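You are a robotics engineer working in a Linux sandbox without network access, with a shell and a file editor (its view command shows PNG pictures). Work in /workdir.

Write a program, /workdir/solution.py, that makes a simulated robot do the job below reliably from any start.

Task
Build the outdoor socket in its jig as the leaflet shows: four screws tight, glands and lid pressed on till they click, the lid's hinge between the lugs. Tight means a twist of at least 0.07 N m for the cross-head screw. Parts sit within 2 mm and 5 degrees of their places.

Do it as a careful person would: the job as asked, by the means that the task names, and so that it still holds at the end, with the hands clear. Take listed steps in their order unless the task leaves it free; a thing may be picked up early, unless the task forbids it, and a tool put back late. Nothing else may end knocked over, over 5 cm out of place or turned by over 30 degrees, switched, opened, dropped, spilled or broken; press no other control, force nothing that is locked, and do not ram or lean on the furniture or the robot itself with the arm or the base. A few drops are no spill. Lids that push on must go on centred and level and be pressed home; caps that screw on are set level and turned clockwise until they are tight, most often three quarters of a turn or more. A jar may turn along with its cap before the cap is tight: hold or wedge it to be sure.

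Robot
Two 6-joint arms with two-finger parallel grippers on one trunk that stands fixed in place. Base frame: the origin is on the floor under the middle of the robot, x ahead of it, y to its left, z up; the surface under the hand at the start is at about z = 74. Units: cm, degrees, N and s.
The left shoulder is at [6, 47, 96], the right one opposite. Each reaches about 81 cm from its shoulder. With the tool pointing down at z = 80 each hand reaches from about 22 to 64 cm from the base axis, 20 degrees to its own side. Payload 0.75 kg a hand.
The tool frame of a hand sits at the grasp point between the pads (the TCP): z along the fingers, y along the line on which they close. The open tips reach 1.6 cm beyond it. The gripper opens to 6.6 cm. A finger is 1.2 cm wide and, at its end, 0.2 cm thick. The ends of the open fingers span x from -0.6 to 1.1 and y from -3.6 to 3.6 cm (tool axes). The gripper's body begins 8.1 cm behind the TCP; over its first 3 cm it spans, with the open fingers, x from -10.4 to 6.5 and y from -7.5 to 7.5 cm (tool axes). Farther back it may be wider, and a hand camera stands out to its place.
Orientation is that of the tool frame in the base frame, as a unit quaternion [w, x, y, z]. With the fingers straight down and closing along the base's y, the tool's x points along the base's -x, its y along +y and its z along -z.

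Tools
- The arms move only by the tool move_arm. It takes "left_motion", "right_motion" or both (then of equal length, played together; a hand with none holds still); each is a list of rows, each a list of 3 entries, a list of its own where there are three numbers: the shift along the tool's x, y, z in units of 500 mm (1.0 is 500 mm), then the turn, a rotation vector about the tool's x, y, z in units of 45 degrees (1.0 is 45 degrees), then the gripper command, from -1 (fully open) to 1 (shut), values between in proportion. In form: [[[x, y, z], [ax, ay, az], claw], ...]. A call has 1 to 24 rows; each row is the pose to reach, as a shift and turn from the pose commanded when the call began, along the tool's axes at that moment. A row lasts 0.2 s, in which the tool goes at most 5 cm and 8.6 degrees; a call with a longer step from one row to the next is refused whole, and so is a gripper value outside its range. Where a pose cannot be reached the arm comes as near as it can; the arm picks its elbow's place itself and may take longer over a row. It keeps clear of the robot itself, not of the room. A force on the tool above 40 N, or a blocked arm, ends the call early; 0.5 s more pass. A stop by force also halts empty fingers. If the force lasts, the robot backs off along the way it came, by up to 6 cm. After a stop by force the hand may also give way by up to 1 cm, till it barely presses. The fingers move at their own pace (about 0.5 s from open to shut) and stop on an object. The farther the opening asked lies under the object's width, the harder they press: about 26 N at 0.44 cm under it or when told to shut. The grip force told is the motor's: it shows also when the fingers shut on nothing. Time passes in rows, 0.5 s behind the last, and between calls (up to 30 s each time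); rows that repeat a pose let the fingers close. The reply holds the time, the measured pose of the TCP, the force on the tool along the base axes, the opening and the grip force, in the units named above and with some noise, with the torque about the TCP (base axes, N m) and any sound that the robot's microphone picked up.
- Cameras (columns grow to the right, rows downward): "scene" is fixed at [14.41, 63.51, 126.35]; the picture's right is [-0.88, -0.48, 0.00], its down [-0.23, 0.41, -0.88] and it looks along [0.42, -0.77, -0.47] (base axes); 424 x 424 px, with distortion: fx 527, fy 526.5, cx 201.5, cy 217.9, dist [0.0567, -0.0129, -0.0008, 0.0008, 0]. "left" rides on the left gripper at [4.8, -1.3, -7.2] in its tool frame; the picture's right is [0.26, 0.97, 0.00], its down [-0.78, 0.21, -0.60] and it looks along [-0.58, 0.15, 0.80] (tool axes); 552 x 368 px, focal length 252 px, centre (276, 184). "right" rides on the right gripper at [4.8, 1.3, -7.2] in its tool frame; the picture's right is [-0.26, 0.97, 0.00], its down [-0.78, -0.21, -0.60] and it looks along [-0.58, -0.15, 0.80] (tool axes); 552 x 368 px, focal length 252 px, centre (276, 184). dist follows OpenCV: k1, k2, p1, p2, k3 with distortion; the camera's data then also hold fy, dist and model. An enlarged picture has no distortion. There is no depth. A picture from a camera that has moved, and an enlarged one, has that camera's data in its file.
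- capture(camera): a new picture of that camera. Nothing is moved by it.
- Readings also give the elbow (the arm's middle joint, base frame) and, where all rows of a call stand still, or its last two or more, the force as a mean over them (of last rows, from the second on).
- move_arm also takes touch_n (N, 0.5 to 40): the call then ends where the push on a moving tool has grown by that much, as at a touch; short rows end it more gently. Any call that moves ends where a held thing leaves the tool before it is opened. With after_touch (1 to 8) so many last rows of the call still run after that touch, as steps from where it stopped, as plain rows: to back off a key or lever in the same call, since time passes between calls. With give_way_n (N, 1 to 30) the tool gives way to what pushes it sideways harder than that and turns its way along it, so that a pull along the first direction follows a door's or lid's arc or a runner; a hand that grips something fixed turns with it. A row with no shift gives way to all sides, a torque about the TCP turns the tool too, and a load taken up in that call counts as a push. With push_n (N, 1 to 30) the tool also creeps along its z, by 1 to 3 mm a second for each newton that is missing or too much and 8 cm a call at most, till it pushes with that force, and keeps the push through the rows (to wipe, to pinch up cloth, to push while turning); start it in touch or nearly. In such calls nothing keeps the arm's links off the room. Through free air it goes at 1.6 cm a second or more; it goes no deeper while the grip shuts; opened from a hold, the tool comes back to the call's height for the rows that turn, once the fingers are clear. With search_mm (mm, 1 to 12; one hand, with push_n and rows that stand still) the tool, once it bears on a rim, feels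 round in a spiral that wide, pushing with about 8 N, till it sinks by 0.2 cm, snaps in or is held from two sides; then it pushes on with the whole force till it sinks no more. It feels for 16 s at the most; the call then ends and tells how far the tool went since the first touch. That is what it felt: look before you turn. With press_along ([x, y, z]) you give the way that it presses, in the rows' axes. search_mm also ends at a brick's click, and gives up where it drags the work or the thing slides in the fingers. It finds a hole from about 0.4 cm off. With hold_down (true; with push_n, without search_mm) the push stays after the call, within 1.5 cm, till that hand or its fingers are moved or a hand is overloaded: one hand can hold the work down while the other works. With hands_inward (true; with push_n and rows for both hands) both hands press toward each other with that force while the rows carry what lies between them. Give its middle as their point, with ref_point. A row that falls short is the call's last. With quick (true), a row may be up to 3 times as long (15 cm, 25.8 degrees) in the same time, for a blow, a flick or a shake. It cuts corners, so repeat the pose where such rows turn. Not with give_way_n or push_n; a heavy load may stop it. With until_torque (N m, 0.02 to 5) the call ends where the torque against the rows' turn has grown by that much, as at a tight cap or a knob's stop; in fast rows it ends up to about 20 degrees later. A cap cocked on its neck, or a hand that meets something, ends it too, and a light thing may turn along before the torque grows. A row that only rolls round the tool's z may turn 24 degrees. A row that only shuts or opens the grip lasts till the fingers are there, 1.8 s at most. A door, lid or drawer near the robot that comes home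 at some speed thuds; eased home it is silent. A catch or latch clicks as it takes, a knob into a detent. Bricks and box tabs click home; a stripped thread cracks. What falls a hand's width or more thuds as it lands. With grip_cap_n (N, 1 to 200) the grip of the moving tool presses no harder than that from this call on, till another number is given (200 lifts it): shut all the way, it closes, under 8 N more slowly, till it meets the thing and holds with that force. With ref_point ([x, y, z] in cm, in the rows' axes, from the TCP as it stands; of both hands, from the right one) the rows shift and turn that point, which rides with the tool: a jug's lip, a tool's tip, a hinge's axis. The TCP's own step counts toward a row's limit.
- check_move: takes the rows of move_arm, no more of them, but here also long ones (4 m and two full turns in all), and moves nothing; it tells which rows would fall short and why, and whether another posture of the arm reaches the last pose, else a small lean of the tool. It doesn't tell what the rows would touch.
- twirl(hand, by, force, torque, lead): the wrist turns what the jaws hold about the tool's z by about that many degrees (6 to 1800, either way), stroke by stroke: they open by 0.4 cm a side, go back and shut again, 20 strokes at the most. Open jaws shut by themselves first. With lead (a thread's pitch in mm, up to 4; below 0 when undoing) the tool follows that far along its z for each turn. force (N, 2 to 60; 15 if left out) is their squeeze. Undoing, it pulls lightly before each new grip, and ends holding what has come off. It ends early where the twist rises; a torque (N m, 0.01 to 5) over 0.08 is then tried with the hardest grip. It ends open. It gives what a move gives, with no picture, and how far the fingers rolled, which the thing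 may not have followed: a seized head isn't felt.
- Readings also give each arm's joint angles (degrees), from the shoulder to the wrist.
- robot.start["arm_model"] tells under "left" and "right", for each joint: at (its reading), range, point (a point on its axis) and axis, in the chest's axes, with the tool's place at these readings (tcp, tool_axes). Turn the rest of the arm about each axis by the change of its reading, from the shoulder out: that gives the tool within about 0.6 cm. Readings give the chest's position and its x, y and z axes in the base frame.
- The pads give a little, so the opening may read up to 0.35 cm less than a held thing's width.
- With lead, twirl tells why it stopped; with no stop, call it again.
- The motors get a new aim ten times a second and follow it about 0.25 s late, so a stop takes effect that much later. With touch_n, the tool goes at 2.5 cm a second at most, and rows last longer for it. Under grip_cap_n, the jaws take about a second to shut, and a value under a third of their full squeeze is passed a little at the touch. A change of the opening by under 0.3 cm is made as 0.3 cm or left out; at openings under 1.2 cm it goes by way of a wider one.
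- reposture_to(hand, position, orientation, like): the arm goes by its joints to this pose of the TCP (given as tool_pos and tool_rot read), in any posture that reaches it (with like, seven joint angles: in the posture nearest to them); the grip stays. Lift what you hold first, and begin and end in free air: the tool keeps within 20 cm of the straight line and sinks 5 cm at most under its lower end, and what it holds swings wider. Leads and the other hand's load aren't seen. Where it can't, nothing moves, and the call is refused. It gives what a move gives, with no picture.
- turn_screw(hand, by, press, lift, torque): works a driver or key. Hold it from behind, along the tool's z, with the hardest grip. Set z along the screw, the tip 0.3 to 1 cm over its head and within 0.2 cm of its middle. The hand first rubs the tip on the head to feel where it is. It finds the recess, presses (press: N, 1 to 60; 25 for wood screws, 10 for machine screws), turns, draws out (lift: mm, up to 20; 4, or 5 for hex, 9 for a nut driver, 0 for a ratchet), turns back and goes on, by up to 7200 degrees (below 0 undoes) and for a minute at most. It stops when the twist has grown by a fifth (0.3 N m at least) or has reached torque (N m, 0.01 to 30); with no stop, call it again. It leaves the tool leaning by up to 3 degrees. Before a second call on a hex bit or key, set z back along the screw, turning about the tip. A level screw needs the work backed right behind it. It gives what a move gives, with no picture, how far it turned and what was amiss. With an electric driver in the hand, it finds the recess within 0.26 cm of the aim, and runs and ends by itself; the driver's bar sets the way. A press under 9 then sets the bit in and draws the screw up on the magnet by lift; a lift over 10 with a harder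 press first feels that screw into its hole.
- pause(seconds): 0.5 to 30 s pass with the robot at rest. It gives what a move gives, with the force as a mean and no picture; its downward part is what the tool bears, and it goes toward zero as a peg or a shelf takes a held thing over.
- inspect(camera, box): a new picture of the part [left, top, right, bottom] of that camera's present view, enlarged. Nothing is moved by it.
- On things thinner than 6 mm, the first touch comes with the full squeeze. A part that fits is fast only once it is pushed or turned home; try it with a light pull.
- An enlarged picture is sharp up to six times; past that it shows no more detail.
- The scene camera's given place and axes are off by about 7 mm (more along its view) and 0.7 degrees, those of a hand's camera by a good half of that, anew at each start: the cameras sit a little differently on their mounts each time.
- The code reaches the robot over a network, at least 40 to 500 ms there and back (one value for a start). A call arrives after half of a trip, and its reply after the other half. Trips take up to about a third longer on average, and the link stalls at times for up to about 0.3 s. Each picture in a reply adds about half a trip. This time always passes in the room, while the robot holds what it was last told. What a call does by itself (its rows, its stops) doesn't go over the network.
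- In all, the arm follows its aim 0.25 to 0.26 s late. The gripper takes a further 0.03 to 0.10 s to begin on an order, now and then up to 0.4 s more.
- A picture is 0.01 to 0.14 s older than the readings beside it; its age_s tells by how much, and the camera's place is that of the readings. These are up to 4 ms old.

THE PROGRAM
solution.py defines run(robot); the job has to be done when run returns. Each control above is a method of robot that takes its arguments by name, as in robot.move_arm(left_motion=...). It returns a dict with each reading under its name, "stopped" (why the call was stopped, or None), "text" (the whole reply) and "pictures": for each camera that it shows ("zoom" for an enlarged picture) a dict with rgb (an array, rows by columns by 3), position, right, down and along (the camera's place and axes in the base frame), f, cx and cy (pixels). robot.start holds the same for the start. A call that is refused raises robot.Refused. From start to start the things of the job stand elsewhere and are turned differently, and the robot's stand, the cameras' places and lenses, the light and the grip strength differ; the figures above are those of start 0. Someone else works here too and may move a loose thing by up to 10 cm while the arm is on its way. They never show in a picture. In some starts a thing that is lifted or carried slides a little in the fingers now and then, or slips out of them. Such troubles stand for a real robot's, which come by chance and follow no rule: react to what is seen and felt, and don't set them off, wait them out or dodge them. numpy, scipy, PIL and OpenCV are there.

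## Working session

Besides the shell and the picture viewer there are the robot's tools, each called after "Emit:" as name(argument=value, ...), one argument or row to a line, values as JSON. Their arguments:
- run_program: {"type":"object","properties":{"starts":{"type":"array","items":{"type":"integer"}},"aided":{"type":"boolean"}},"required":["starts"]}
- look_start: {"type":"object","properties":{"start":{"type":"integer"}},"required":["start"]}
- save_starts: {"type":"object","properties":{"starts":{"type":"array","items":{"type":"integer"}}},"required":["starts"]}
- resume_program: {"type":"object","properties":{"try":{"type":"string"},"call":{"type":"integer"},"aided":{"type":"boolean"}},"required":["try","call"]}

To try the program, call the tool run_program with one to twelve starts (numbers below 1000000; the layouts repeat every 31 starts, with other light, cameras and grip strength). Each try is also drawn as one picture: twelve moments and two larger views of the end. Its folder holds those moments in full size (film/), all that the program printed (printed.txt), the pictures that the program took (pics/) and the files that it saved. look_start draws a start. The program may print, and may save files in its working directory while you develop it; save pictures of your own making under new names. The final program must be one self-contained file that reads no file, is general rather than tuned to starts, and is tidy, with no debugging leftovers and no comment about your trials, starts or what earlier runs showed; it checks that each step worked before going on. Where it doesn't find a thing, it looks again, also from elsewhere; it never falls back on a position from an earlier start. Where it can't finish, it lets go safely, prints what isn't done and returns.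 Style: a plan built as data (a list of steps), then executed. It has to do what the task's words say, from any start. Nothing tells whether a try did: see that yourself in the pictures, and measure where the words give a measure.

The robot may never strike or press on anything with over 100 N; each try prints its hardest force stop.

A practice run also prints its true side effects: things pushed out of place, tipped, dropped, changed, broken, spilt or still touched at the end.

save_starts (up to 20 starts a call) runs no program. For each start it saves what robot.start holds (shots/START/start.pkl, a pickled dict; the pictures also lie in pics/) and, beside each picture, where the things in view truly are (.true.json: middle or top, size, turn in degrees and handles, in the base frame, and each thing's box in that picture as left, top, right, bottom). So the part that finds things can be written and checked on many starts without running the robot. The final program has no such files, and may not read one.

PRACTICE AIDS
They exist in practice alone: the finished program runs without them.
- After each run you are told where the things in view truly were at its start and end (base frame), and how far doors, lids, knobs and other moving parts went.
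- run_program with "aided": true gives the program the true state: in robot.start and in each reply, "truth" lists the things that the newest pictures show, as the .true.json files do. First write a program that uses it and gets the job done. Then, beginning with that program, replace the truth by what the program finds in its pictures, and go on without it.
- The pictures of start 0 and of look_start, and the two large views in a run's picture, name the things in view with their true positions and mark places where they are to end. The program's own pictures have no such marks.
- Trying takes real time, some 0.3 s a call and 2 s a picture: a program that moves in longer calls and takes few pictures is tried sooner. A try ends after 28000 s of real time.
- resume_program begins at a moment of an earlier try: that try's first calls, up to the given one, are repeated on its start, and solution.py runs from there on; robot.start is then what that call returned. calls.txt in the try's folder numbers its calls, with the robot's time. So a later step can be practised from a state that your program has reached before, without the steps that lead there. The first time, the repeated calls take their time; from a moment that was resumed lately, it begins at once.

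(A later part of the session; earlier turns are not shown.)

```bash
cd /workdir && cat src/40_parts.py src/50_arm.py
```

```text
# ---------------------------------------------------------------- the things

HOLE = 2.29          # the screw holes lie this far off both axes
BOX_HEIGHT = 5.0
POCKET = 0.76        # height of the rim of the pocket in the box
FLANGE = 5.6         # height of the insert's flange over the plate
GLAND_HEIGHT = 1.92  # of the gland holes' middle in the box
BORE_DEPTH = 6.4     # how deep the driver's bit stands in the tool block
PLATE = 75.4         # height of the jig's plate
GLAND_PLACES = [(2.05, y, 0) for y in (-3.5, 3.72)]                  # on the stand
SCREW_PLACES = [(-2.19, y, 0.9) for y in (5.5, 1.9, -1.7, -5.3)]


def make_jig():
    inner, outer, leg, top = 3.075, 3.83, 1.905, 5.61
    solids = [Solid(bevelled(6.16, 6.16, TABLE - PLATE - 0.1, 0, 0.15), 'slate', 1)]
    section = [(inner, 0), (outer, 0), (outer, top), (inner + 0.24, top), (inner, top - 0.52)]
    for sx, sy in CORNERS:
        bolt = lathe([(0.465, 0), (0.38, 0.09), (0.14, 0.15)], 16, (sx * 5.14, sy * 5.14))
        wall = np.array([(a, b, z) for a, z in section for b in (leg, a)])
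        solids += [Solid(bolt, 'bright', 1), Solid(wall * (sx, sy, 1), 'steel'),
                   Solid(wall[:, [1, 0, 2]] * (sx, sy, 1), 'steel')]
    return Shape(solids)


def make_box():
    inner, outline = 2.705, rounded(3, 3, 0.55)
    solids, marks, mouth = [Solid(prism(outline, 0, 0.3), 'white', 1)], [], []
    wall = np.vstack([outline[outline[:, 0] >= np.abs(outline[:, 1]) - 1e-6], [(inner, inner), (inner, -inner)]])
    arc = ring(0.44, 16, (HOLE, HOLE))[12:7:-1]
    boss = np.vstack([[(inner, HOLE - 0.44)], arc, [(HOLE - 0.44, inner)]])
    for k in range(4):
        F = turned(Z * 90 * k)
        solids.append(Solid(apply(F, prism(wall, 0, BOX_HEIGHT)), 'white', 1))
        solids.append(Solid(apply(F, prism(np.vstack([boss, [(inner, inner)]]), 0, BOX_HEIGHT)), 'white', 0))
        marks.append(Mark(ring(0.2, 16, (HOLE, HOLE)), BOX_HEIGHT, 'hole', F))
        mouth.append(boss @ F[:2, :2].T)
    solids.append(Solid(prism(rounded(2.0, 1.11), 0, POCKET), 'white', 0))
    marks += [Mark(np.vstack(mouth), BOX_HEIGHT, 'hole')] + [Mark(rounded(*r), POCKET, 'plain') for r in ((2.0, 1.11), (1.74, 0.82))]
    for side in (-1, 1):
        F = pose(Z * GLAND_HEIGHT, rot(X * 90 * side))
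        marks += [Mark(ring(0.97, 24), 3, 'plain', F), Mark(ring(0.97, 24), -inner, 'plain', F)]
    return Shape(solids, marks)


def make_strip():
    marks = [Mark(ring(0.244, 16, (1.1 * i, 0.4 * j)), 1.43, 'brass') for i in (-1, 0, 1) for j in (-1, 1)]
    marks += [Mark(ring(0.22, 16, (1.1 * i, 0)), 0.81, 'brass', pose(Z * 0.6, rot(X * 90 * j)))
              for i in (-1, 0, 1) for j in (-1, 1)]
    return Shape([Solid(bevelled(1.7, 0.8, 0, 1.4, 0.12), 'white', 1)], marks)


def make_gasket():
    holes = [ring(2.6, 48)] + [ring(0.287, 16, (HOLE * sx, HOLE * sy)) for sx, sy in CORNERS]
    return Shape([Solid(prism(rounded(3, 3, 0.59), 0, 0.2), 'black', 1)],
                 [Mark(h, 0.2, 'black', depth=0.2, inside=False) for h in holes])


def make_insert():
    """Its origin lies on the underside of the flange."""
    solids = [Solid(prism(rounded(3, 3, 0.6), 0, 0.4), 'blue'), Solid(lathe([(2.31, 0.4), (2.31, 1.11)], 48), 'blue'),
              Solid(lathe([(2.0, -2.9), (2.0, 0)], 12), 'black', 0)]
    solids += [Solid(bevelled(0.4, 0.16, 0.3, 1.5, 0.1, (2.8, 1.2 * s)), 'blue', 1) for s in (-1, 1)]
    return Shape(solids, [Mark(ring(0.24, 16, (HOLE * sx, HOLE * sy)), 0.4, 'blue', inside=False) for sx, sy in CORNERS])


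def make_lid():
    return Shape([Solid(lathe([(2.65, 0), (2.65, 0.8), (2.605, 0.905), (2.5, 0.95)], 48), 'blue', 1),
                  Solid(bevelled(0.42, 0.91, 0.37, 1.15, 0.12, (2.72, 0)), 'blue', 1),
                  Solid(bevelled(0.6, 0.87, 0.3, 0.74, 0.05, (-2.58, 0)), 'blue', 1)])


def make_gland():
    """Its origin lies on its shoulder; the thread points down."""
    flange = np.vstack([ring(1.185, 6, phase=a) for a in (-9, 9)])
    return Shape([Solid(lathe([(1.15, 0.37), (1.15, 0.87), (0.99, 1.145), (0.745, 1.345), (0.41, 1.39)]), 'white', 1),
                  Solid(prism(flange, 0, 0.37), 'white', 1), Solid(lathe([(0.96, -0.88), (0.96, 0)], 24), 'white', 1)],
                 [Mark(ring(0.36, 20), 1.39, 'plain'), Mark(ring(0.295, 20), 1.33, 'plain', depth=2.2)])


def make_screw():
    """Its origin lies on top of its head, whose side is a mirror and gives no outline."""
    return Shape([Solid(lathe([(0.46, -0.37), (0.46, -0.12), (0.366, 0)], 24), 'plain', 0),
                  Solid(lathe([(0.2, -1.98), (0.253, -1.93), (0.253, -0.37)], 24), 'bright', 1)],
                 [Mark(ring(0.366), 0, 'bright'), Mark(ring(0.285), 0, 'bright', inside=False)])


def make_driver():
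    """Its origin is the tip of its bit."""
    solids = [Solid(bevelled(2.1, 2.06, 11.41, 22, 0.57), 'blue', 1),
              Solid(lathe([(0.7, 8.6), (1.49, 9.68), (1.49, 11.4)], 24), 'black', 1),
              Solid(bevelled(1.57, 0.394, 10.11, 11.0, 0.1, (-1.57, 0)), 'red', 1),
              Solid(lathe([(0.08, 0), (0.29, 0.72), (0.29, 2.1)], 24), 'black', 1),
              Solid(lathe([(0.34, 2.1), (0.34, 8.6)], 24), 'black', 1)]
    return Shape(solids, [Mark(rounded(1.5, 3.09), 2.1, 'black', pose(Z * 15.9, rot(X * 90 * s))) for s in (-1, 1)])


def make_block():
    """The tool block with the hand driver in it, about the hole for the electric one."""
    handle = lathe([(1.0, 2.9), (1.48, 8.7), (1.5, 11.3), (1.1, 12.6)], 24, (0, -8.15))
    return Shape([Solid(prism(rounded(3.5, 9.5, 0, (0, -4.2)), -7, 0), 'wood', 0), Solid(handle, 'yellow', 1)],
                 [Mark(ring(0.55, 24), 0, 'hole')])


@functools.lru_cache(maxsize=8)
def make_fingers(opening):
    """The fingers in the tool's frame.  Only their straight front part gives an outline."""
    solids = []
    for s in (-1, 1):
        def section(back):
            return [(x, s * (opening / 2 + y), 1.6 - back) for x in (-0.11 - 0.36 * back, 0.86 + 0.205 * back)
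                    for y in (0.1 * back, 0.23 + 0.432 * back)]
        root = [(x, s * (opening / 2 + y), z) for x, z in ((-2.7, -4.3), (2.9, -3.7), (2.9, -4.8), (2.1, -6.8), (-2.1, -6.8))
                for y in (0.6, 2.7)]
        solids += [Solid(section(0) + section(3.6), 'black', 1), Solid(section(3.5) + root, 'black', 0)]
    return Shape(solids)


JIG, BOX, STRIP, GASKET, INSERT, LID = make_jig(), make_box(), make_strip(), make_gasket(), make_insert(), make_lid()
GLAND, SCREW, DRIVER, BLOCK = make_gland(), make_screw(), make_driver(), make_block()
BORE = Shape([Solid(prism(ring(0.55), -0.1, 0), 'wood', 0)], BLOCK.marks)
STAND = Shape([Solid(prism(rounded(4.5, 8.5), -1.3, 0), 'brown', 1)])
REST = Shape([Solid(prism(rounded(4, 2), -1.3, -1.0), 'wood', 0)] +
             [Solid(prism(rounded(0.4, 1.9, 0, (x, 0)), -1.0, 0), 'wood', 0) for x in (-2.7, 2.7)])

# ---------------------------------------------------------------- the arms

class Trouble(Exception):
    """A step did not go as it should."""


class Slipped(Trouble):
    """What the hand held has left it."""


OPEN = 6.6
TIP = np.array([0.375, 0, 1.6])          # between the fingers' ends, in the tool's frame
TOOL_AXES = np.array([[0.0, 0, 1], [0, 1, 0], [-1, 0, 0]])
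# Joints: heading, upper arm's pitch, elbow's bend, forearm's roll, wrist's pitch, wrist's roll.
JOINT_LOW = np.array([-170, -175, 5, -175, -100, -175.0])
JOINT_HIGH = np.array([170, -9.2, 140, 175, 121, 175.0])
MARGINS = np.array([1, 1, 3, 2, 1, 2])                       # how much room to its limits each needs
EASY = np.array([0, -60, 60, 0, 60, 0.0])
FRICTION = np.array([0.35, 0.72, 0.5, 0.15, 0.2, 0.25])      # half of each joint's dead band
SAG = np.array([0, 0.65, -0.25, 0, 0.35, 0])                 # where each rests, from its aim
STIFFNESS = np.array([125.0, 440, 390, 100, 200, 60])        # N cm per degree


def about(axis, angle):
    c, s = math.cos(math.radians(angle)), math.sin(math.radians(angle))
    return np.array([[[1, 0, 0], [0, c, -s], [0, s, c]], [[c, 0, s], [0, 1, 0], [-s, 0, c]],
                     [[c, -s, 0], [s, c, 0], [0, 0, 1]]][axis])


class Arm:
    """One arm, steered by its joints so that their friction and softness can be made up for.

    The hand truly lies a little off the pose that the motors read: `shift` and `tilt` hold the
    difference, as last seen through its camera.
    """

    def __init__(self, robot, side):
        self.robot, self.side = robot, side
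        self.sign = 1 if side == 'right' else -1
        model = robot.start['arm_model'][side]
        points = np.array(model['point'])
        self.shoulder = points[1] + robot.start['chest position']
        self.upper, self.fore = norm(points[3] - points[1]), norm(points[5] - points[3])
        self.hand = norm(model['tcp'] - points[5])
        self.shift, self.tilt = self.trusted = np.zeros(3), np.eye(3)
        self.held = self.grip = self.grasped = self.lifted = None
        self.heard = ''
        self.read(robot.start)
        self.lens = Picture(robot.start['pictures'][side])
        self.camera = inv(self.reading) @ self.lens.T
        self.aim, self.claw = self.q.copy(), -1.0
        self.sag, self.way = SAG.copy(), np.zeros(6)
        self.forget()

    # ---- kinematics

    def read(self, reply):
        w, x, y, z = reply[self.side + '_tool_rot']
        self.reading = pose(reply[self.side + '_tool_pos'], Rotation.from_quat([x, y, z, w]).as_matrix())
        wrist = np.array(reply[self.side + '_joint angles'][4:]) * (self.sign, 1, self.sign)
        self.q = min(self.postures(self.reading), key=lambda q: np.abs(wrap(q[3:] - wrist)).sum())
        self.width = reply[self.side + '_grip_width']
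        self.force = np.array(reply.get(self.side + '_mean force', reply[self.side + '_wrist_force']))

    def true(self, reading):
        return pose(reading[:3, 3] + self.shift, self.tilt @ reading[:3, :3])

    @property
    def T(self):
        return self.true(self.reading)

    def links(self, q):
        """The tool's pose as it would be read, and a point on each joint's axis with the axis."""
        base = about(2, q[0])
        elbow = self.shoulder + base @ about(1, q[1])[:, 0] * self.upper
        fore = base @ about(1, q[1] + q[2])
        wrist = elbow + fore[:, 0] * self.fore
        rolled = fore @ about(0, q[3])
        hand = rolled @ about(1, q[4]) @ about(0, q[5])
        points = np.array([self.shoulder, self.shoulder, elbow, wrist, wrist, wrist])
        axes = np.array([Z, base[:, 1], base[:, 1], fore[:, 0], rolled[:, 1], hand[:, 0]])
        return pose(wrist + hand[:, 0] * self.hand, hand @ TOOL_AXES), points, axes

    def tool(self, q):
        return self.true(self.links(q)[0])

    def postures(self, reading):
        """The two sets of joint angles that give a reading, whether the joints allow them or not."""
        x, y, z = reading[:3, 3] - reading[:3, 2] * self.hand - self.shoulder
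        c = (x * x + y * y + z * z - self.upper ** 2 - self.fore ** 2) / (2 * self.upper * self.fore)
        bend = math.acos(min(max(c, -1), 1))
        pitch = -math.atan2(z, math.hypot(x, y)) - math.atan2(
            self.fore * math.sin(bend), self.upper + self.fore * math.cos(bend))
        arm = [math.degrees(a) for a in (math.atan2(y, x), pitch, bend)]
        W = (about(2, arm[0]) @ about(1, arm[1] + arm[2])).T @ reading[:3, :3] @ TOOL_AXES.T
        a, b, c = np.degrees([math.atan2(W[1, 0], -W[2, 0]), math.acos(min(max(W[0, 0], -1), 1)),
                              math.atan2(W[0, 1], W[0, 2])])
        return np.array([arm + [a, b, c], arm + [wrap(a + 180), -b, wrap(c + 180)]])

    def solve(self, T, near=EASY, spare=0.0):
        """Joint angles for a tool pose, the wrist as near to `near` as may be; None if there are none."""
        both = self.postures(pose(T[:3, 3] - self.shift, self.tilt.T @ T[:3, :3]))
        return min(both[self.leeway(both) > spare], key=lambda q: np.abs(q - near)[3:] @ (1, 1, 0.3), default=None)

    @staticmethod
    def leeway(q):
        return (np.minimum(q - JOINT_LOW, JOINT_HIGH - q) / MARGINS).min(-1)

    def line(self, T, step=1.0, q=None):
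        """Joint angles along the straight way to a pose."""
        path = [self.q if q is None else q]
        start = self.tool(path[0])
        d = untwist(inv(start) @ T)
        count = int(np.ceil(max(norm(d[:3]) / step, norm(d[3:]) / (3 * step), 1e-3)))
        for k in range(1, count + 1):
            path.append(self.solve(start @ twist(d * k / count), path[-1]))
            if path[-1] is None or np.abs(path[-1] - path[-2]).max() > 40:
                raise Trouble('the %s arm cannot go straight to where it should' % self.side)
        return path[1:]

    def give(self, q, force, point):
        """How far the joints yield to a force that the tool exerts at a point of its frame."""
        T, points, axes = self.links(q)
        return np.sum(axes * np.cross(apply(T, point) - points, force), 1) / STIFFNESS

    @staticmethod
    def apart(a, b):
        return np.abs(a - b) @ (1, 1, 0.6, 0.3, 0.3, 0.2)

    def doubt(self):
        """By how many cm and degrees the hand's pose may be off, from how it has moved since it was corrected."""
        moved = self.apart(self.q, self.sighted)
        return min(0.05 + 0.015 * moved, 1.0), min(0.3 + 0.03 * moved, 3.0)

    def forget(self):
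        """Goes back to the last correction that was beyond doubt."""
        self.shift, self.tilt = self.trusted
        self.sighted = self.q + 100

    @contextlib.contextmanager
    def as_at_jig(self):
        """For planning: assumes the correction that was last found at the jig."""
        kept, (self.shift, self.tilt) = (self.shift, self.tilt), self.trusted
        yield
        self.shift, self.tilt = kept

    def off(self, T, point=TIP):
        """From where a point of the tool would be at pose T to where it is."""
        return apply(self.T, point) - apply(T, point)

    # ---- moves

    def rows(self, aims):
        start = inv(self.links(self.aim)[0])
        steps = [untwist(start @ self.links(q)[0]) for q in aims]
        for last, d in zip(steps, steps[1:]):
            d[3:] = min(d[3:], d[3:] - 360 * unit(d[3:]), key=lambda turn: norm(turn - last[3:]))
        return {self.side + '_motion': [[(d[:3] / 50).tolist(), (d[3:] / 45).tolist(), float(self.claw)]
                                        for d in steps]}

    def allowed(self, aims):
        """Whether the robot lets the arm through these joint angles."""
        return 'short' not in self.robot.check_move(**self.rows(aims))['text']

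    def send(self, aims, rest=1, **options):
        """Has the motors run through these joint angles.  Tells why they stopped early, if so."""
        path = [self.aim]
        for q in aims:
            for pieces in itertools.count(1):
                piece = [path[-1] + (q - path[-1]) * k / pieces for k in range(pieces + 1)]
                tools = [self.links(p)[0] for p in piece]
                steps = np.array([untwist(inv(a) @ b) for a, b in zip(tools, tools[1:])])
                if norm(steps[:, :3], axis=1).max() < 4.5 and norm(steps[:, 3:], axis=1).max() < 8:
                    break
            path += piece[1:]
        path = path[1:] + path[-1:] * rest
        for part in np.array_split(path, (len(path) + 23) // 24):
            reply = self.robot.move_arm(**self.rows(part), **options)
            self.read(reply)
            self.aim = part[-1].copy()
            self.heard += reply['text']
            if reply['stopped']:
                self.aim = self.q.copy()
            if self.held and self.width < max(self.grasped - 0.6, self.grasped / 2):
                lost, self.held = self.held, None
                lost.T = self.T @ self.grip
                lost.lose(fallen=True)
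                raise Slipped('the %s slipped out of the fingers' % lost.name)
            if reply['stopped']:
                return reply['stopped']
            if 'out of reach' in reply['text']:
                self.reset()
                raise Trouble('the %s arm fell short of a pose' % self.side)
        return None

    def reset(self):
        """Makes the pose that is commanded the one that is read."""
        x, y, z, w = Rotation.from_matrix(self.reading[:3, :3]).as_quat()
        self.aim = self.q.copy()
        with contextlib.suppress(self.robot.Refused):
            self.read(self.robot.reposture_to(hand=self.side, position=self.reading[:3, 3].tolist(),
                                              orientation=[w, x, y, z]))

    def follow(self, path, learn=0.6, rest=1, **options):
        """Runs the joints along a path, each aimed ahead by its friction and its sag."""
        start, last, aims = self.q, self.q, []
        way = np.where(np.abs(path[-1] - start) > 0.05, np.sign(path[-1] - start), 0)
        for k, q in enumerate(path):
            moving = np.abs(q - last) > 0.25
            way = np.where(moving, np.sign(q - last), way)
            last = np.where(moving, q, last)
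            aims += [p + way * FRICTION - self.sag for p in ([start, q] if k == 0 else [q])]
        stopped = self.send(aims, rest, **options)
        if not stopped:
            moved = np.abs(np.array(path) - start).max(0) > 0.3
            self.sag += learn * np.clip(self.q - path[-1], -1.5, 1.5) * moved
        self.way = way
        return stopped

    def go(self, T, step=1.0, **options):
        return self.follow(self.line(T, step), **options)

    def settle(self, T, way=-Z, point=TIP, within=0.08, depth=0.2, tries=6):
        """Comes to rest at T with every joint last turned as it will turn when going on along `way`.

        Tells whether a point of the tool got to `within` of its place across that way, and to `depth` along it.
        """
        q = self.line(T)[-1]
        back = self.line(pose(-way * 0.7) @ T, q=q)[-1] - q
        back = np.where(back < 0, -1, 1) * np.maximum(np.abs(back), 0.4)
        for attempt in range(tries):
            lead = self.line(self.tool(q + back))
            stopped = self.follow(lead + [q + back * k for k in (1, 0.65, 0.35, 0.15, 0)], learn=max(0.8 / (1 + attempt / 2), 0.3), rest=2)
            if stopped:
                raise Trouble('the %s arm was stopped: %s' % (self.side, stopped))
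            if self.near(T, way, point, within, depth):
                return True
        return False

    def near(self, T, way, point, within, depth):
        off = self.off(T, point)
        return norm(np.cross(off, way)) < within and abs(off @ way) < depth

    def feel(self, T, way, beyond, point=TIP, force=3.0, step=0.2):
        """Goes on along `way` to T and `beyond`, in steps, till it meets that force.  Gives how far short of T it is."""
        short, free = -self.off(T, point) @ way, self.force
        for left in np.arange(short - step, -beyond - step, -step):
            q = self.line(pose(-way * left) @ T)[-1]
            self.way = np.where(np.abs(q - self.q) > 0.5, np.sign(q - self.q), self.way)
            stopped = self.send([q + self.way * FRICTION - self.sag], rest=2)
            short = -self.off(T, point) @ way
            print('   feel left %.2f short %.2f' % (left, short), self.off(T, point).round(2), (self.force - free).round(1))  # DEV
            if stopped or (free - self.force) @ way > force or short - left > 0.6 + force / 12:
                break
        return short

    def wriggle(self, T, way, point, strokes, depth, tries=1):
        """Bears on toward T, beyond what the tool touches, to one side after another.  Tells whether it got to `depth` of T.

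        With several `tries` for a stroke, each is aimed farther by what friction has held the tool back.
        """
        lag = np.zeros(3)
        for stroke in strokes:
            for _ in range(tries):
                aim = pose(stroke + lag) @ T
                if self.solve(aim) is not None:
                    self.go(aim, learn=0, rest=2)
                off = self.off(T, point)
                print('   wriggle', np.round(stroke, 2), lag.round(2), off.round(2), self.force.round(1))  # DEV
                if -off @ way < depth:
                    return True
                miss = np.cross(way, np.cross(stroke - off, way))
                if tries > 1 and norm(miss) > 0.08:
                    lag = np.clip(lag + np.clip(miss, -0.25, 0.25), -0.8, 0.8)
                else:
                    break
            lag = lag / 2
        return False

    def push(self, forces, point=TIP, T=None, rest=3):
        """Exerts these forces in turn at a point of the tool, which stays at T or where it is."""
        q = self.q if T is None else self.line(T)[-1]
        loads = [self.give(q, force, point) for force in forces]
        return self.send([q - self.sag + d + np.clip(2 * d, -0.7 * FRICTION, 0.7 * FRICTION) for d in loads], rest)

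    def jaws(self, opening, squeeze=200):
        """Sets the opening; 0 shuts the fingers with at most that force."""
        self.claw = float(np.clip(1 - 2 * opening / OPEN, -1, 1))
        for _ in range(4):
            before = self.width
            self.send([self.aim], rest=4, grip_cap_n=squeeze)
            if abs(self.width - opening) < 0.15 or abs(self.width - before) < 0.05:
                break
```

```bash
cd /workdir && cat src/60_cell.py
```

```text
# ---------------------------------------------------------------- the bench

LEANS = (0, 8, 15, 22, 29, 36, 44, 52)


class Thing:
    """Something on the bench.  `height` is that of its origin where it is first found.

    It looks the same again after a turn by `period`; 0 stands for any turn.
    `tumbles` are the turns into the poses in which it may lie after a fall.
    """

    def __init__(self, name, shape, height, colour=None, period=360, tumbles=()):
        self.name, self.shape, self.height = name, shape, height
        self.colour, self.period = colour, period
        self.radius = norm(shape.points - shape.centre, axis=1).max()
        self.T = self.last_seen = None
        self.fixed = self.fallen = False
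        self.pad, self.focus = 0.0, shape.points
        self.hold([])
        self.skin = np.vstack([np.linspace(s.a, s.b, 9).reshape(-1, 3) for s in shape.solids])
        self.spots = self.skin[np.unique((self.skin / min(1.5, self.radius / 2)).round(), axis=0, return_index=True)[1]]
        self.rests = [pose(-np.r_[R[:2] @ shape.centre, (shape.points @ R[2]).min()], R) for R in map(rot, tumbles)]

    @property
    def middle(self):
        return apply(self.T, self.shape.centre)

    @property
    def up(self):
        """The vertical in the thing's own axes."""
        return self.T[2, :3]

    @property
    def tumbled(self):
        return self.up[2] < 0.9

    @property
    def heights(self):
        return apply(self.T, self.shape.points)[:, 2]

    def spun(self, T, angles):
        """The pose T turned about the vertical through the thing's middle."""
        return [T @ pose(self.shape.centre, rot(T[2, :3] * a)) @ pose(-self.shape.centre) for a in angles]

    def facings(self, T, step):
        """The pose T turned about the vertical in all the ways that look different."""
        return self.spun(T, np.arange(0, (self.period or 1) if abs(T[2, 2]) > 0.9 else 360, step))

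    def hold(self, pairs):
        """Notes the things that come with this one, each with its place; it is known by their looks too."""
        self.holds = pairs
        self.look = Shape(self.shape.solids + [s.moved(place) for t, place in pairs for s in t.shape.solids],
                          self.shape.marks + [m.moved(place) for t, place in pairs for m in t.shape.marks])

    def put(self, T):
        """Notes where the thing lies, and with it all that comes with it."""
        self.T = T
        for thing, place in self.holds:
            thing.T = None if T is None else T @ place

    def lose(self, fallen=False):
        self.last_seen, self.fixed = np.r_[self.middle[:2], TABLE + 1], False
        self.fallen |= fallen
        self.put(None)


class Grip:
    """A way to hold a part: the fingers' ends meet it at height z, `ahead` and `aside` of its axis.

    The fingers come with `opening`.  At the seat they let go with `loose`, from `drop` above it.
    In a `rough` grip the part may turn till it is `least` wide.
    """

    def __init__(self, width, opening, z, heading, lean, flipped, ahead, aside, cost):
        R = pointing(heading, lean) @ rot(Z * 180 * flipped)
        self.T = pose(rot(Z * heading) @ (ahead, aside, z) - R @ TIP, R)
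        self.width, self.opening, self.lean, self.flipped = width, opening, lean, flipped
        self.loose, self.drop, self.drop_cost = opening, 0.0, 0.0
        self.least, self.rough = max(width - 0.5, width / 2), False
        self.cost = cost + lean / 60 + 0.12 * ahead


def grips(width, opening, z, headings, leans, aheads=(0,), asides=(0,), plain=0.0, cost=0.0):
    """All of these grips.  `plain` is the further cost of a hand whose camera is on the robot's side."""
    return [Grip(width, opening, z, heading, lean, flipped, ahead, aside, cost + (not flipped) * plain)
            for heading in headings for lean in leans for flipped in (True, False) for ahead in aheads
            for aside in asides if ahead <= lean / 9]


def past(solids, ways):
    """The grips whose fingers keep off these solids of the part while they shut."""
    shape = Shape(solids)
    return [g for g in ways if all(shape.distance(apply(g.T, hand_cloud(opening, 1)[:, :3])).min() > 0.3
                                   for opening in (g.width, (g.width + g.opening) / 2, g.opening))]


class Part(Thing):
    """A part of the socket.  `seat` is its place in the jig; it comes there along its axis from `lift` away.

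    `waist` is the height on its axis about which it may be pinched from any side.
    """

    def __init__(self, name, shape, height, colour, period, tumbles, seat, lift, ways, waist, squeeze=200, gap=0.15):
        super().__init__(name, shape, height, colour, period, tumbles)
        self.seat, self.lift, self.grips, self.waist, self.squeeze, self.gap = seat, lift, ways, waist, squeeze, gap
        self.round = shape in (GLAND, SCREW)
        self.chance = np.random.default_rng(0)

    def alike(self, T):
        """The poses that are as good as T."""
        return [T @ turned(Z * a) for a in np.arange(0, 360, 7.5 if self.round else self.period)]

    def ease(self, play, drops=(0.0,), gap=0.12, cost=0.0):
        """Has the fingers open by no more than `play` at the seat, and stop where they are still `gap` off the box."""
        for grip in self.grips:
            grip.loose = grip.width + play
            cloud = apply(grip.T, np.vstack([hand_cloud(w, 1)[:, :3] for w in (grip.width, grip.loose)]))
            grip.drop = next((d for d in drops if BOX.distance(apply(self.seat, cloud + Z * d)).min() > gap), drops[-1])
            grip.drop_cost = cost * (grip.drop ** 2 - drops[0] ** 2)

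    def pinches(self):
        """Grips on whatever stands out most as the part lies now.  They only serve to move it."""
        if self.waist is None:
            return []
        axis = min(self.T[:3, :3].T, key=lambda a: abs(a[2]))
        frame = inv(self.T) @ flat(*apply(self.T, Z * self.waist), math.degrees(math.atan2(axis[1], axis[0])))
        points, found = apply(inv(frame), self.skin), []
        for lean, flipped in itertools.product(LEANS[::2] + LEANS[-1:], (True, False)):
            z, sides = max(points[:, 2].min() + 0.1 + lean / 130, -0.15), []
            for heading in range(0, 360, 15):
                x, y, depth = apply(inv(Grip(0, 0, z, heading, lean, flipped, 0, 0, 0).T), points).T
                back = TIP[2] - depth
                caught = (back > -0.2) & (x > -0.35 - 0.36 * back) & (x < 1.1 + 0.205 * back)
                sides.append([(y * s * (-1) ** flipped - 0.1 * np.maximum(back, 0))[caught].max() for s in (1, -1)])
            widths = np.sum(sides, 1)
            for k in np.nonzero(widths < OPEN - 0.55)[0]:
                grip = Grip(widths[k], min(widths[k] + 1.2, OPEN), z, 15 * k, lean, flipped, 0, (sides[k][0] - sides[k][1]) / 2, 1)
                grip.T = frame @ grip.T
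                grip.rough = bool(k % 6 or widths[k] > min(widths[k - 1], widths[k + 1]) + 0.05)
                if grip.rough or self.round:
                    grip.least = max(widths.min() - 0.6, 0.3)
                    grip.cost += grip.rough + 0.7 * (widths[k] - widths.min())
                grip.cost += self.chance.uniform(0, 0.5)       # so that another one gets its turn if this one fails
                found.append(grip)
        return found


@functools.lru_cache(maxsize=32)
def hand_cloud(opening, sign):
    """Balls (x, y, z, radius) that cover the gripper, in the tool's frame."""
    balls = []
    for back in np.r_[0:4.6:0.3, 5, 5.8, 7]:
        xs = np.linspace(max(-0.11 - 0.36 * back, -2.8), 0.86 + 0.205 * back + 0.8 * (back > 4.6), 3)
        ys = np.linspace(min(0.1 * back, 0.6), min(0.23 + 0.432 * back, 2.7), 2 + (back > 1.5))
        balls += [(x, s * (opening / 2 + y), 1.6 - back, 0) for x in xs for s in (-1, 1) for y in ys]
    balls += [(x, y, z, 0.8) for x in (-1.6, 2.4) for y in np.linspace(-7, 7, 11) for z in (-7.4, -8.8)]
    balls += [(x, y, z, 1.0) for x, z in ((-6, -8.9), (-7.9, -8.9), (-9.7, -8.9), (-10.6, -10.6), (-10, -12.8), (-7, -12.8))
              for y in (-2, 0, 2)]
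    balls += [(-1, 0, z, 4.2) for z in (-11.5, -14.5, -17.5, -20)] + [(5, 1.3 * sign, -7.7, 2.0)]
    return np.array(balls)


class Bench:
    """The two arms among the things, and how they get about without touching any."""

    def __init__(self, robot):
        self.robot = robot
        self.left, self.right = self.arms = Arm(robot, 'left'), Arm(robot, 'right')
        sides, around = (0, 90, 180, 270), range(0, 360, 10)
        faces = [0 * X, 90 * X, 90 * Y, 180 * X]
        self.jig = Thing('jig', JIG, PLATE, 'dark', 90)
        self.stand = Thing('stand', STAND, TABLE + 1.3, 'brown')
        self.driver = Thing('electric driver', DRIVER, TABLE + 0.6, 'blue')
        self.driver.pad, self.driver.focus = 0.6, DRIVER.points[DRIVER.points[:, 2] < 12]
        self.block = Thing('tool block', BLOCK, TABLE + 7)
        self.bore = Thing('hole in the tool block', BORE, TABLE + 7, period=0)
        self.rest = Thing('gasket rest', REST, TABLE + 1.3)
        self.rest.pad = 0.15
        self.box = Part('box', BOX, TABLE, 'white', 180, faces, np.eye(4), 7.2,
                        grips(6.0, OPEN, 3.9, sides, LEANS, (0, 0.8), plain=0.6) +
                        grips(6.0, OPEN, 4.3, sides, (29, 33, 36, 40), (0.8, 1.2), plain=0.6, cost=0.5), 3.8, gap=0.1)
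        self.strip = Part('terminal strip', STRIP, TABLE, 'white', 180, faces, pose(Z * 0.3), 6.5,
                          grips(1.5, 2.8, 1.17, (0, 180), LEANS + (12, 18, 25), (0, 0.7, 1.0, 1.3), plain=0.3) +
                          grips(3.4, 4.6, 0.6, (90, 270), LEANS), 0.9, gap=0.0)
        nut = [g for z, cost in ((0.6, 0), (0.72, 0.6), (0.84, 1.6))
               for g in grips(2.28, 3.0, z, (0,), (30, 37, 44, 51, 58, 64), (0.13,), cost=cost)]
        self.glands = [Part(side + ' gland', GLAND, TABLE + 1.3, 'white', 60, faces[:2] + faces[3:],
                            pose((0, 3 * s, GLAND_HEIGHT), rot(X * -90 * s)), 2.2, nut, 0.6, gap=0.05)
                       for side, s in (('right', -1), ('left', 1))]
        self.gasket = Part('gasket', GASKET, TABLE + 1.3, 'dark', 90, faces[:1], pose(Z * BOX_HEIGHT), 2.5,
                           grips(0.42, 1.5, -0.15, sides, LEANS, asides=(-2.8, 2.8), plain=0.3), None, 10)
        self.insert = Part('insert', INSERT, TABLE + 2.9, 'blue', 360, [0 * X, 71 * X, -71 * X, 71 * Y, -71 * Y, 180 * X],
                           pose(Z * (BOX_HEIGHT + 0.2)), 4.8,
                           past(INSERT.solids[3:], grips(4.62, 5.8, 0.75, around, LEANS, plain=0.3)), 1.0)
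        self.lid = Part('lid', LID, TABLE, 'blue', 360, faces[::3], pose(Z * FLANGE), 3.0,
                        past(LID.solids[1:], grips(5.3, OPEN, 0.35, around, LEANS, plain=0.3)), 0.55, gap=0.0)
        head = [g for z, cost in ((-0.4, 0), (-0.3, 0.8)) for g in grips(0.9, 1.6, z, (0,), LEANS[1:], cost=cost) if not g.flipped]
        self.screws = [Part('screw %d' % (k + 1), SCREW, TABLE + 2.2, 'white', 0, [82.4 * X, 180 * X],
                            pose((HOLE * sx, HOLE * sy, FLANGE + 0.8)), 2.6, head, -0.3, 12, gap=0.02)
                       for k, (sx, sy) in enumerate([(1, 1), (1, -1), (-1, 1), (-1, -1)])]
        self.strip.ease(0.45, np.arange(0.65, 4, 0.05), 0.1, cost=2)
        self.gasket.ease(1.0, np.arange(0.2, 1, 0.05), cost=8)
        self.glands[0].ease(0.35)
        self.screws[0].ease(0.4, (0.4,))
        self.stand.hold([(t, pose(p)) for t, p in zip(self.glands + self.screws, GLAND_PLACES + SCREW_PLACES)])
        self.driver.hold([(self.block, pose(Z * BORE_DEPTH))])
        self.bore.holds = [(self.block, np.eye(4))]
        self.gasket.hold([(self.rest, np.eye(4))])
        self.things = [self.jig, self.stand, self.driver, self.box, self.insert, self.lid, self.gasket, self.strip,
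                       *self.glands, *self.screws, self.block, self.rest]

    def other(self, arm):
        return self.left if arm is self.right else self.right

    def placed(self, *but):
        """The things that are known to lie somewhere."""
        return [t for t in self.things if t.T is not None and t not in but and all(t is not arm.held for arm in self.arms)]

    @staticmethod
    def balls(arm, q, opening, carried=True):
        T = arm.tool(q)
        elbow, wrist = arm.links(q)[1][2:4] + arm.shift
        cloud = hand_cloud(round(opening, 1), arm.sign)
        parts = [np.c_[apply(T, cloud[:, :3]), cloud[:, 3]], np.c_[np.linspace(wrist, elbow, 7)[1:], np.full(6, 4.5)]]
        if carried and arm.held:
            parts.append(np.c_[apply(T @ arm.grip, arm.held.spots), np.full(len(arm.held.spots), 0.3)])
        return np.vstack(parts)

    @staticmethod
    def room(balls, obstacles, tips=True):
        """The least gap between the balls and the table, the back of the bench, the trunk or an obstacle."""
        P, r = balls[:, :3], balls[:, 3]
        low = P[:, 2] - TABLE - r + (not tips) * (r == 0) * 5
        back, trunk = BACK + 0.3 * (P[:, 2] - TABLE) - P[:, 0] - r, (P[:, ::2] - TRUNK).max(1) - r
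        gap = min(low.min(), back.min(), trunk.min(), 5.0)
        for thing in obstacles:
            near = norm(P - thing.middle, axis=1) < thing.radius + thing.pad + r + max(gap, 0)
            if near.any():
                gap = min(gap, (thing.shape.distance(apply(inv(thing.T), P[near])) - r[near]).min() - thing.pad)
        return gap

    def crowding(self, arm, path, margin, limit):
        """By how much the arm comes nearer to anything than `margin` (less at both ends); counted up to `limit`."""
        obstacles = self.placed()
        other = self.other(arm)
        theirs = cKDTree(self.balls(other, other.q, other.width)[:, :3])

        def gap(q):
            balls = self.balls(arm, q, arm.width)
            return min(self.room(balls, obstacles), (theirs.query(balls[::4, :3])[0] - balls[::4, 3]).min() - 6)

        ends = [(q, gap(q)) for q in (path[0], path[-1])]
        worst = 0.0
        for q in path[1:-1:3] + path[2:-1:3] + path[3:-1:3]:
            worst = max(worst, min([margin] + [g - 0.25 + 0.08 * np.abs(q - end).max() for end, g in ends]) - gap(q))
            if worst > limit:
                break
        return worst

    @staticmethod
    def leg(start, end):
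        """Joint angles from one posture to another.  The forearm does not roll while the wrist is nearly straight."""
        count = int(np.abs((end - start) * (1, 1, 0.7, 0.4, 0.4, 0.3)).max() / 1.6) + 1
        path = np.linspace(start, end, count + 1)[1:]
        share = np.cumsum(np.clip(np.abs(path[:, 4]) - 12, 0.01, 12))
        path[:, 3::2] = start[3::2] + np.outer(share / share[-1], (end - start)[3::2])
        return list(path)

    def paths(self, arm, goal, margin):
        """Paths of joint angles to a posture: those with room to spare, and after them the least narrow ones."""
        narrow, limit = [], 0.5
        for route in self.routes(arm, goal):
            if any(q is None for q in route):
                continue
            path = [arm.q]
            for q in route:
                path += self.leg(path[-1], q)
            lack = self.crowding(arm, path, margin, limit)
            if lack == 0:
                yield path
            elif lack < limit:
                narrow, limit = [path] + narrow, lack
        yield from narrow

    def exits(self, arm, q):
        """Postures a short straight way off this one, first those that have most room on the way."""
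        T, obstacles, found = arm.tool(q), self.placed(), []
        for way in [-T[:3, 2], *unit(np.array([w for w in itertools.product((0, -1, 1), (0, -1, 1), (1, 0)) if any(w)]))]:
            stops = [arm.solve(pose(way * d) @ T, q) for d in (0.6, 1.2, 2.5, 4)]
            if all(p is not None and np.abs(p - q).max() < 45 for p in stops):
                gaps = [min(self.room(self.balls(arm, p, arm.width), obstacles), 2.5) for p in stops]
                found.append((np.dot(gaps, (4, 2, 1, 1)) + 0.3 * way[2], stops[-1]))
        return [p for _, p in sorted(found, key=lambda f: -f[0])] or [q]

    def routes(self, arm, goal):
        """Ways to a posture, the plainest first: each is a list of postures to pass."""
        def raised(q, reach):
            T = arm.tool(q)
            inward = unit((arm.shoulder - T[:3, 3]) * (1, 1, 0))
            return arm.solve(pose((Z * draw.uniform(0, 1) + inward * draw.uniform(0, 0.7)) * reach) @ T, q)

        yield [goal]
        ends, draw = [self.exits(arm, q) for q in (arm.q, goal)], np.random.default_rng(0)
        yield [ends[0][0], ends[1][0], goal]
        for k in range(400):
            first, last = (exits[min(draw.geometric(0.5), len(exits)) - 1] for exits in ends)
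            middle = [raised(q, min(4 + k / 3, 22)) for q in (first, last)]
            if k > 50 and k % 2:
                via = (first + last) / 2 + draw.normal(size=6) * (15, 15, 15, 35, 25, 35) - (0, 18, 0, 0, 0, 0)
                middle.insert(1, np.clip(via, JOINT_LOW + 5, JOINT_HIGH - 5))
            yield [first, *middle, last, goal]

    def travel(self, arm, T, margin=2.0):
        """Takes the hand to a pose or a posture through free air."""
        goal = arm.solve(T) if np.ndim(T) == 2 else T
        if goal is None:
            raise Trouble('the %s arm does not reach where it should' % arm.side)
        other = self.other(arm)
        if norm(other.T[:3, 3] - arm.tool(goal)[:3, 3]) < 32 and not other.held:
            self.park(other)
        for path in itertools.islice(self.paths(arm, goal, margin), 9):
            if arm.allowed(path[:0:-len(path) // 20 - 1][::-1]):
                stopped = arm.follow(path[1:2] + path[2:-3:2] + path[max(len(path) - 3, 2):], rest=2)
                if stopped:
                    raise Trouble('the %s arm was stopped on its way: %s' % (arm.side, stopped))
                return
        raise Trouble('there is no free way for the %s arm' % arm.side)

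    def park(self, arm):
        T = pose((28, -30 * arm.sign, 106), pointing(20 * arm.sign, 5))
        if norm(arm.off(T)) > 4:
            self.travel(arm, T)
```

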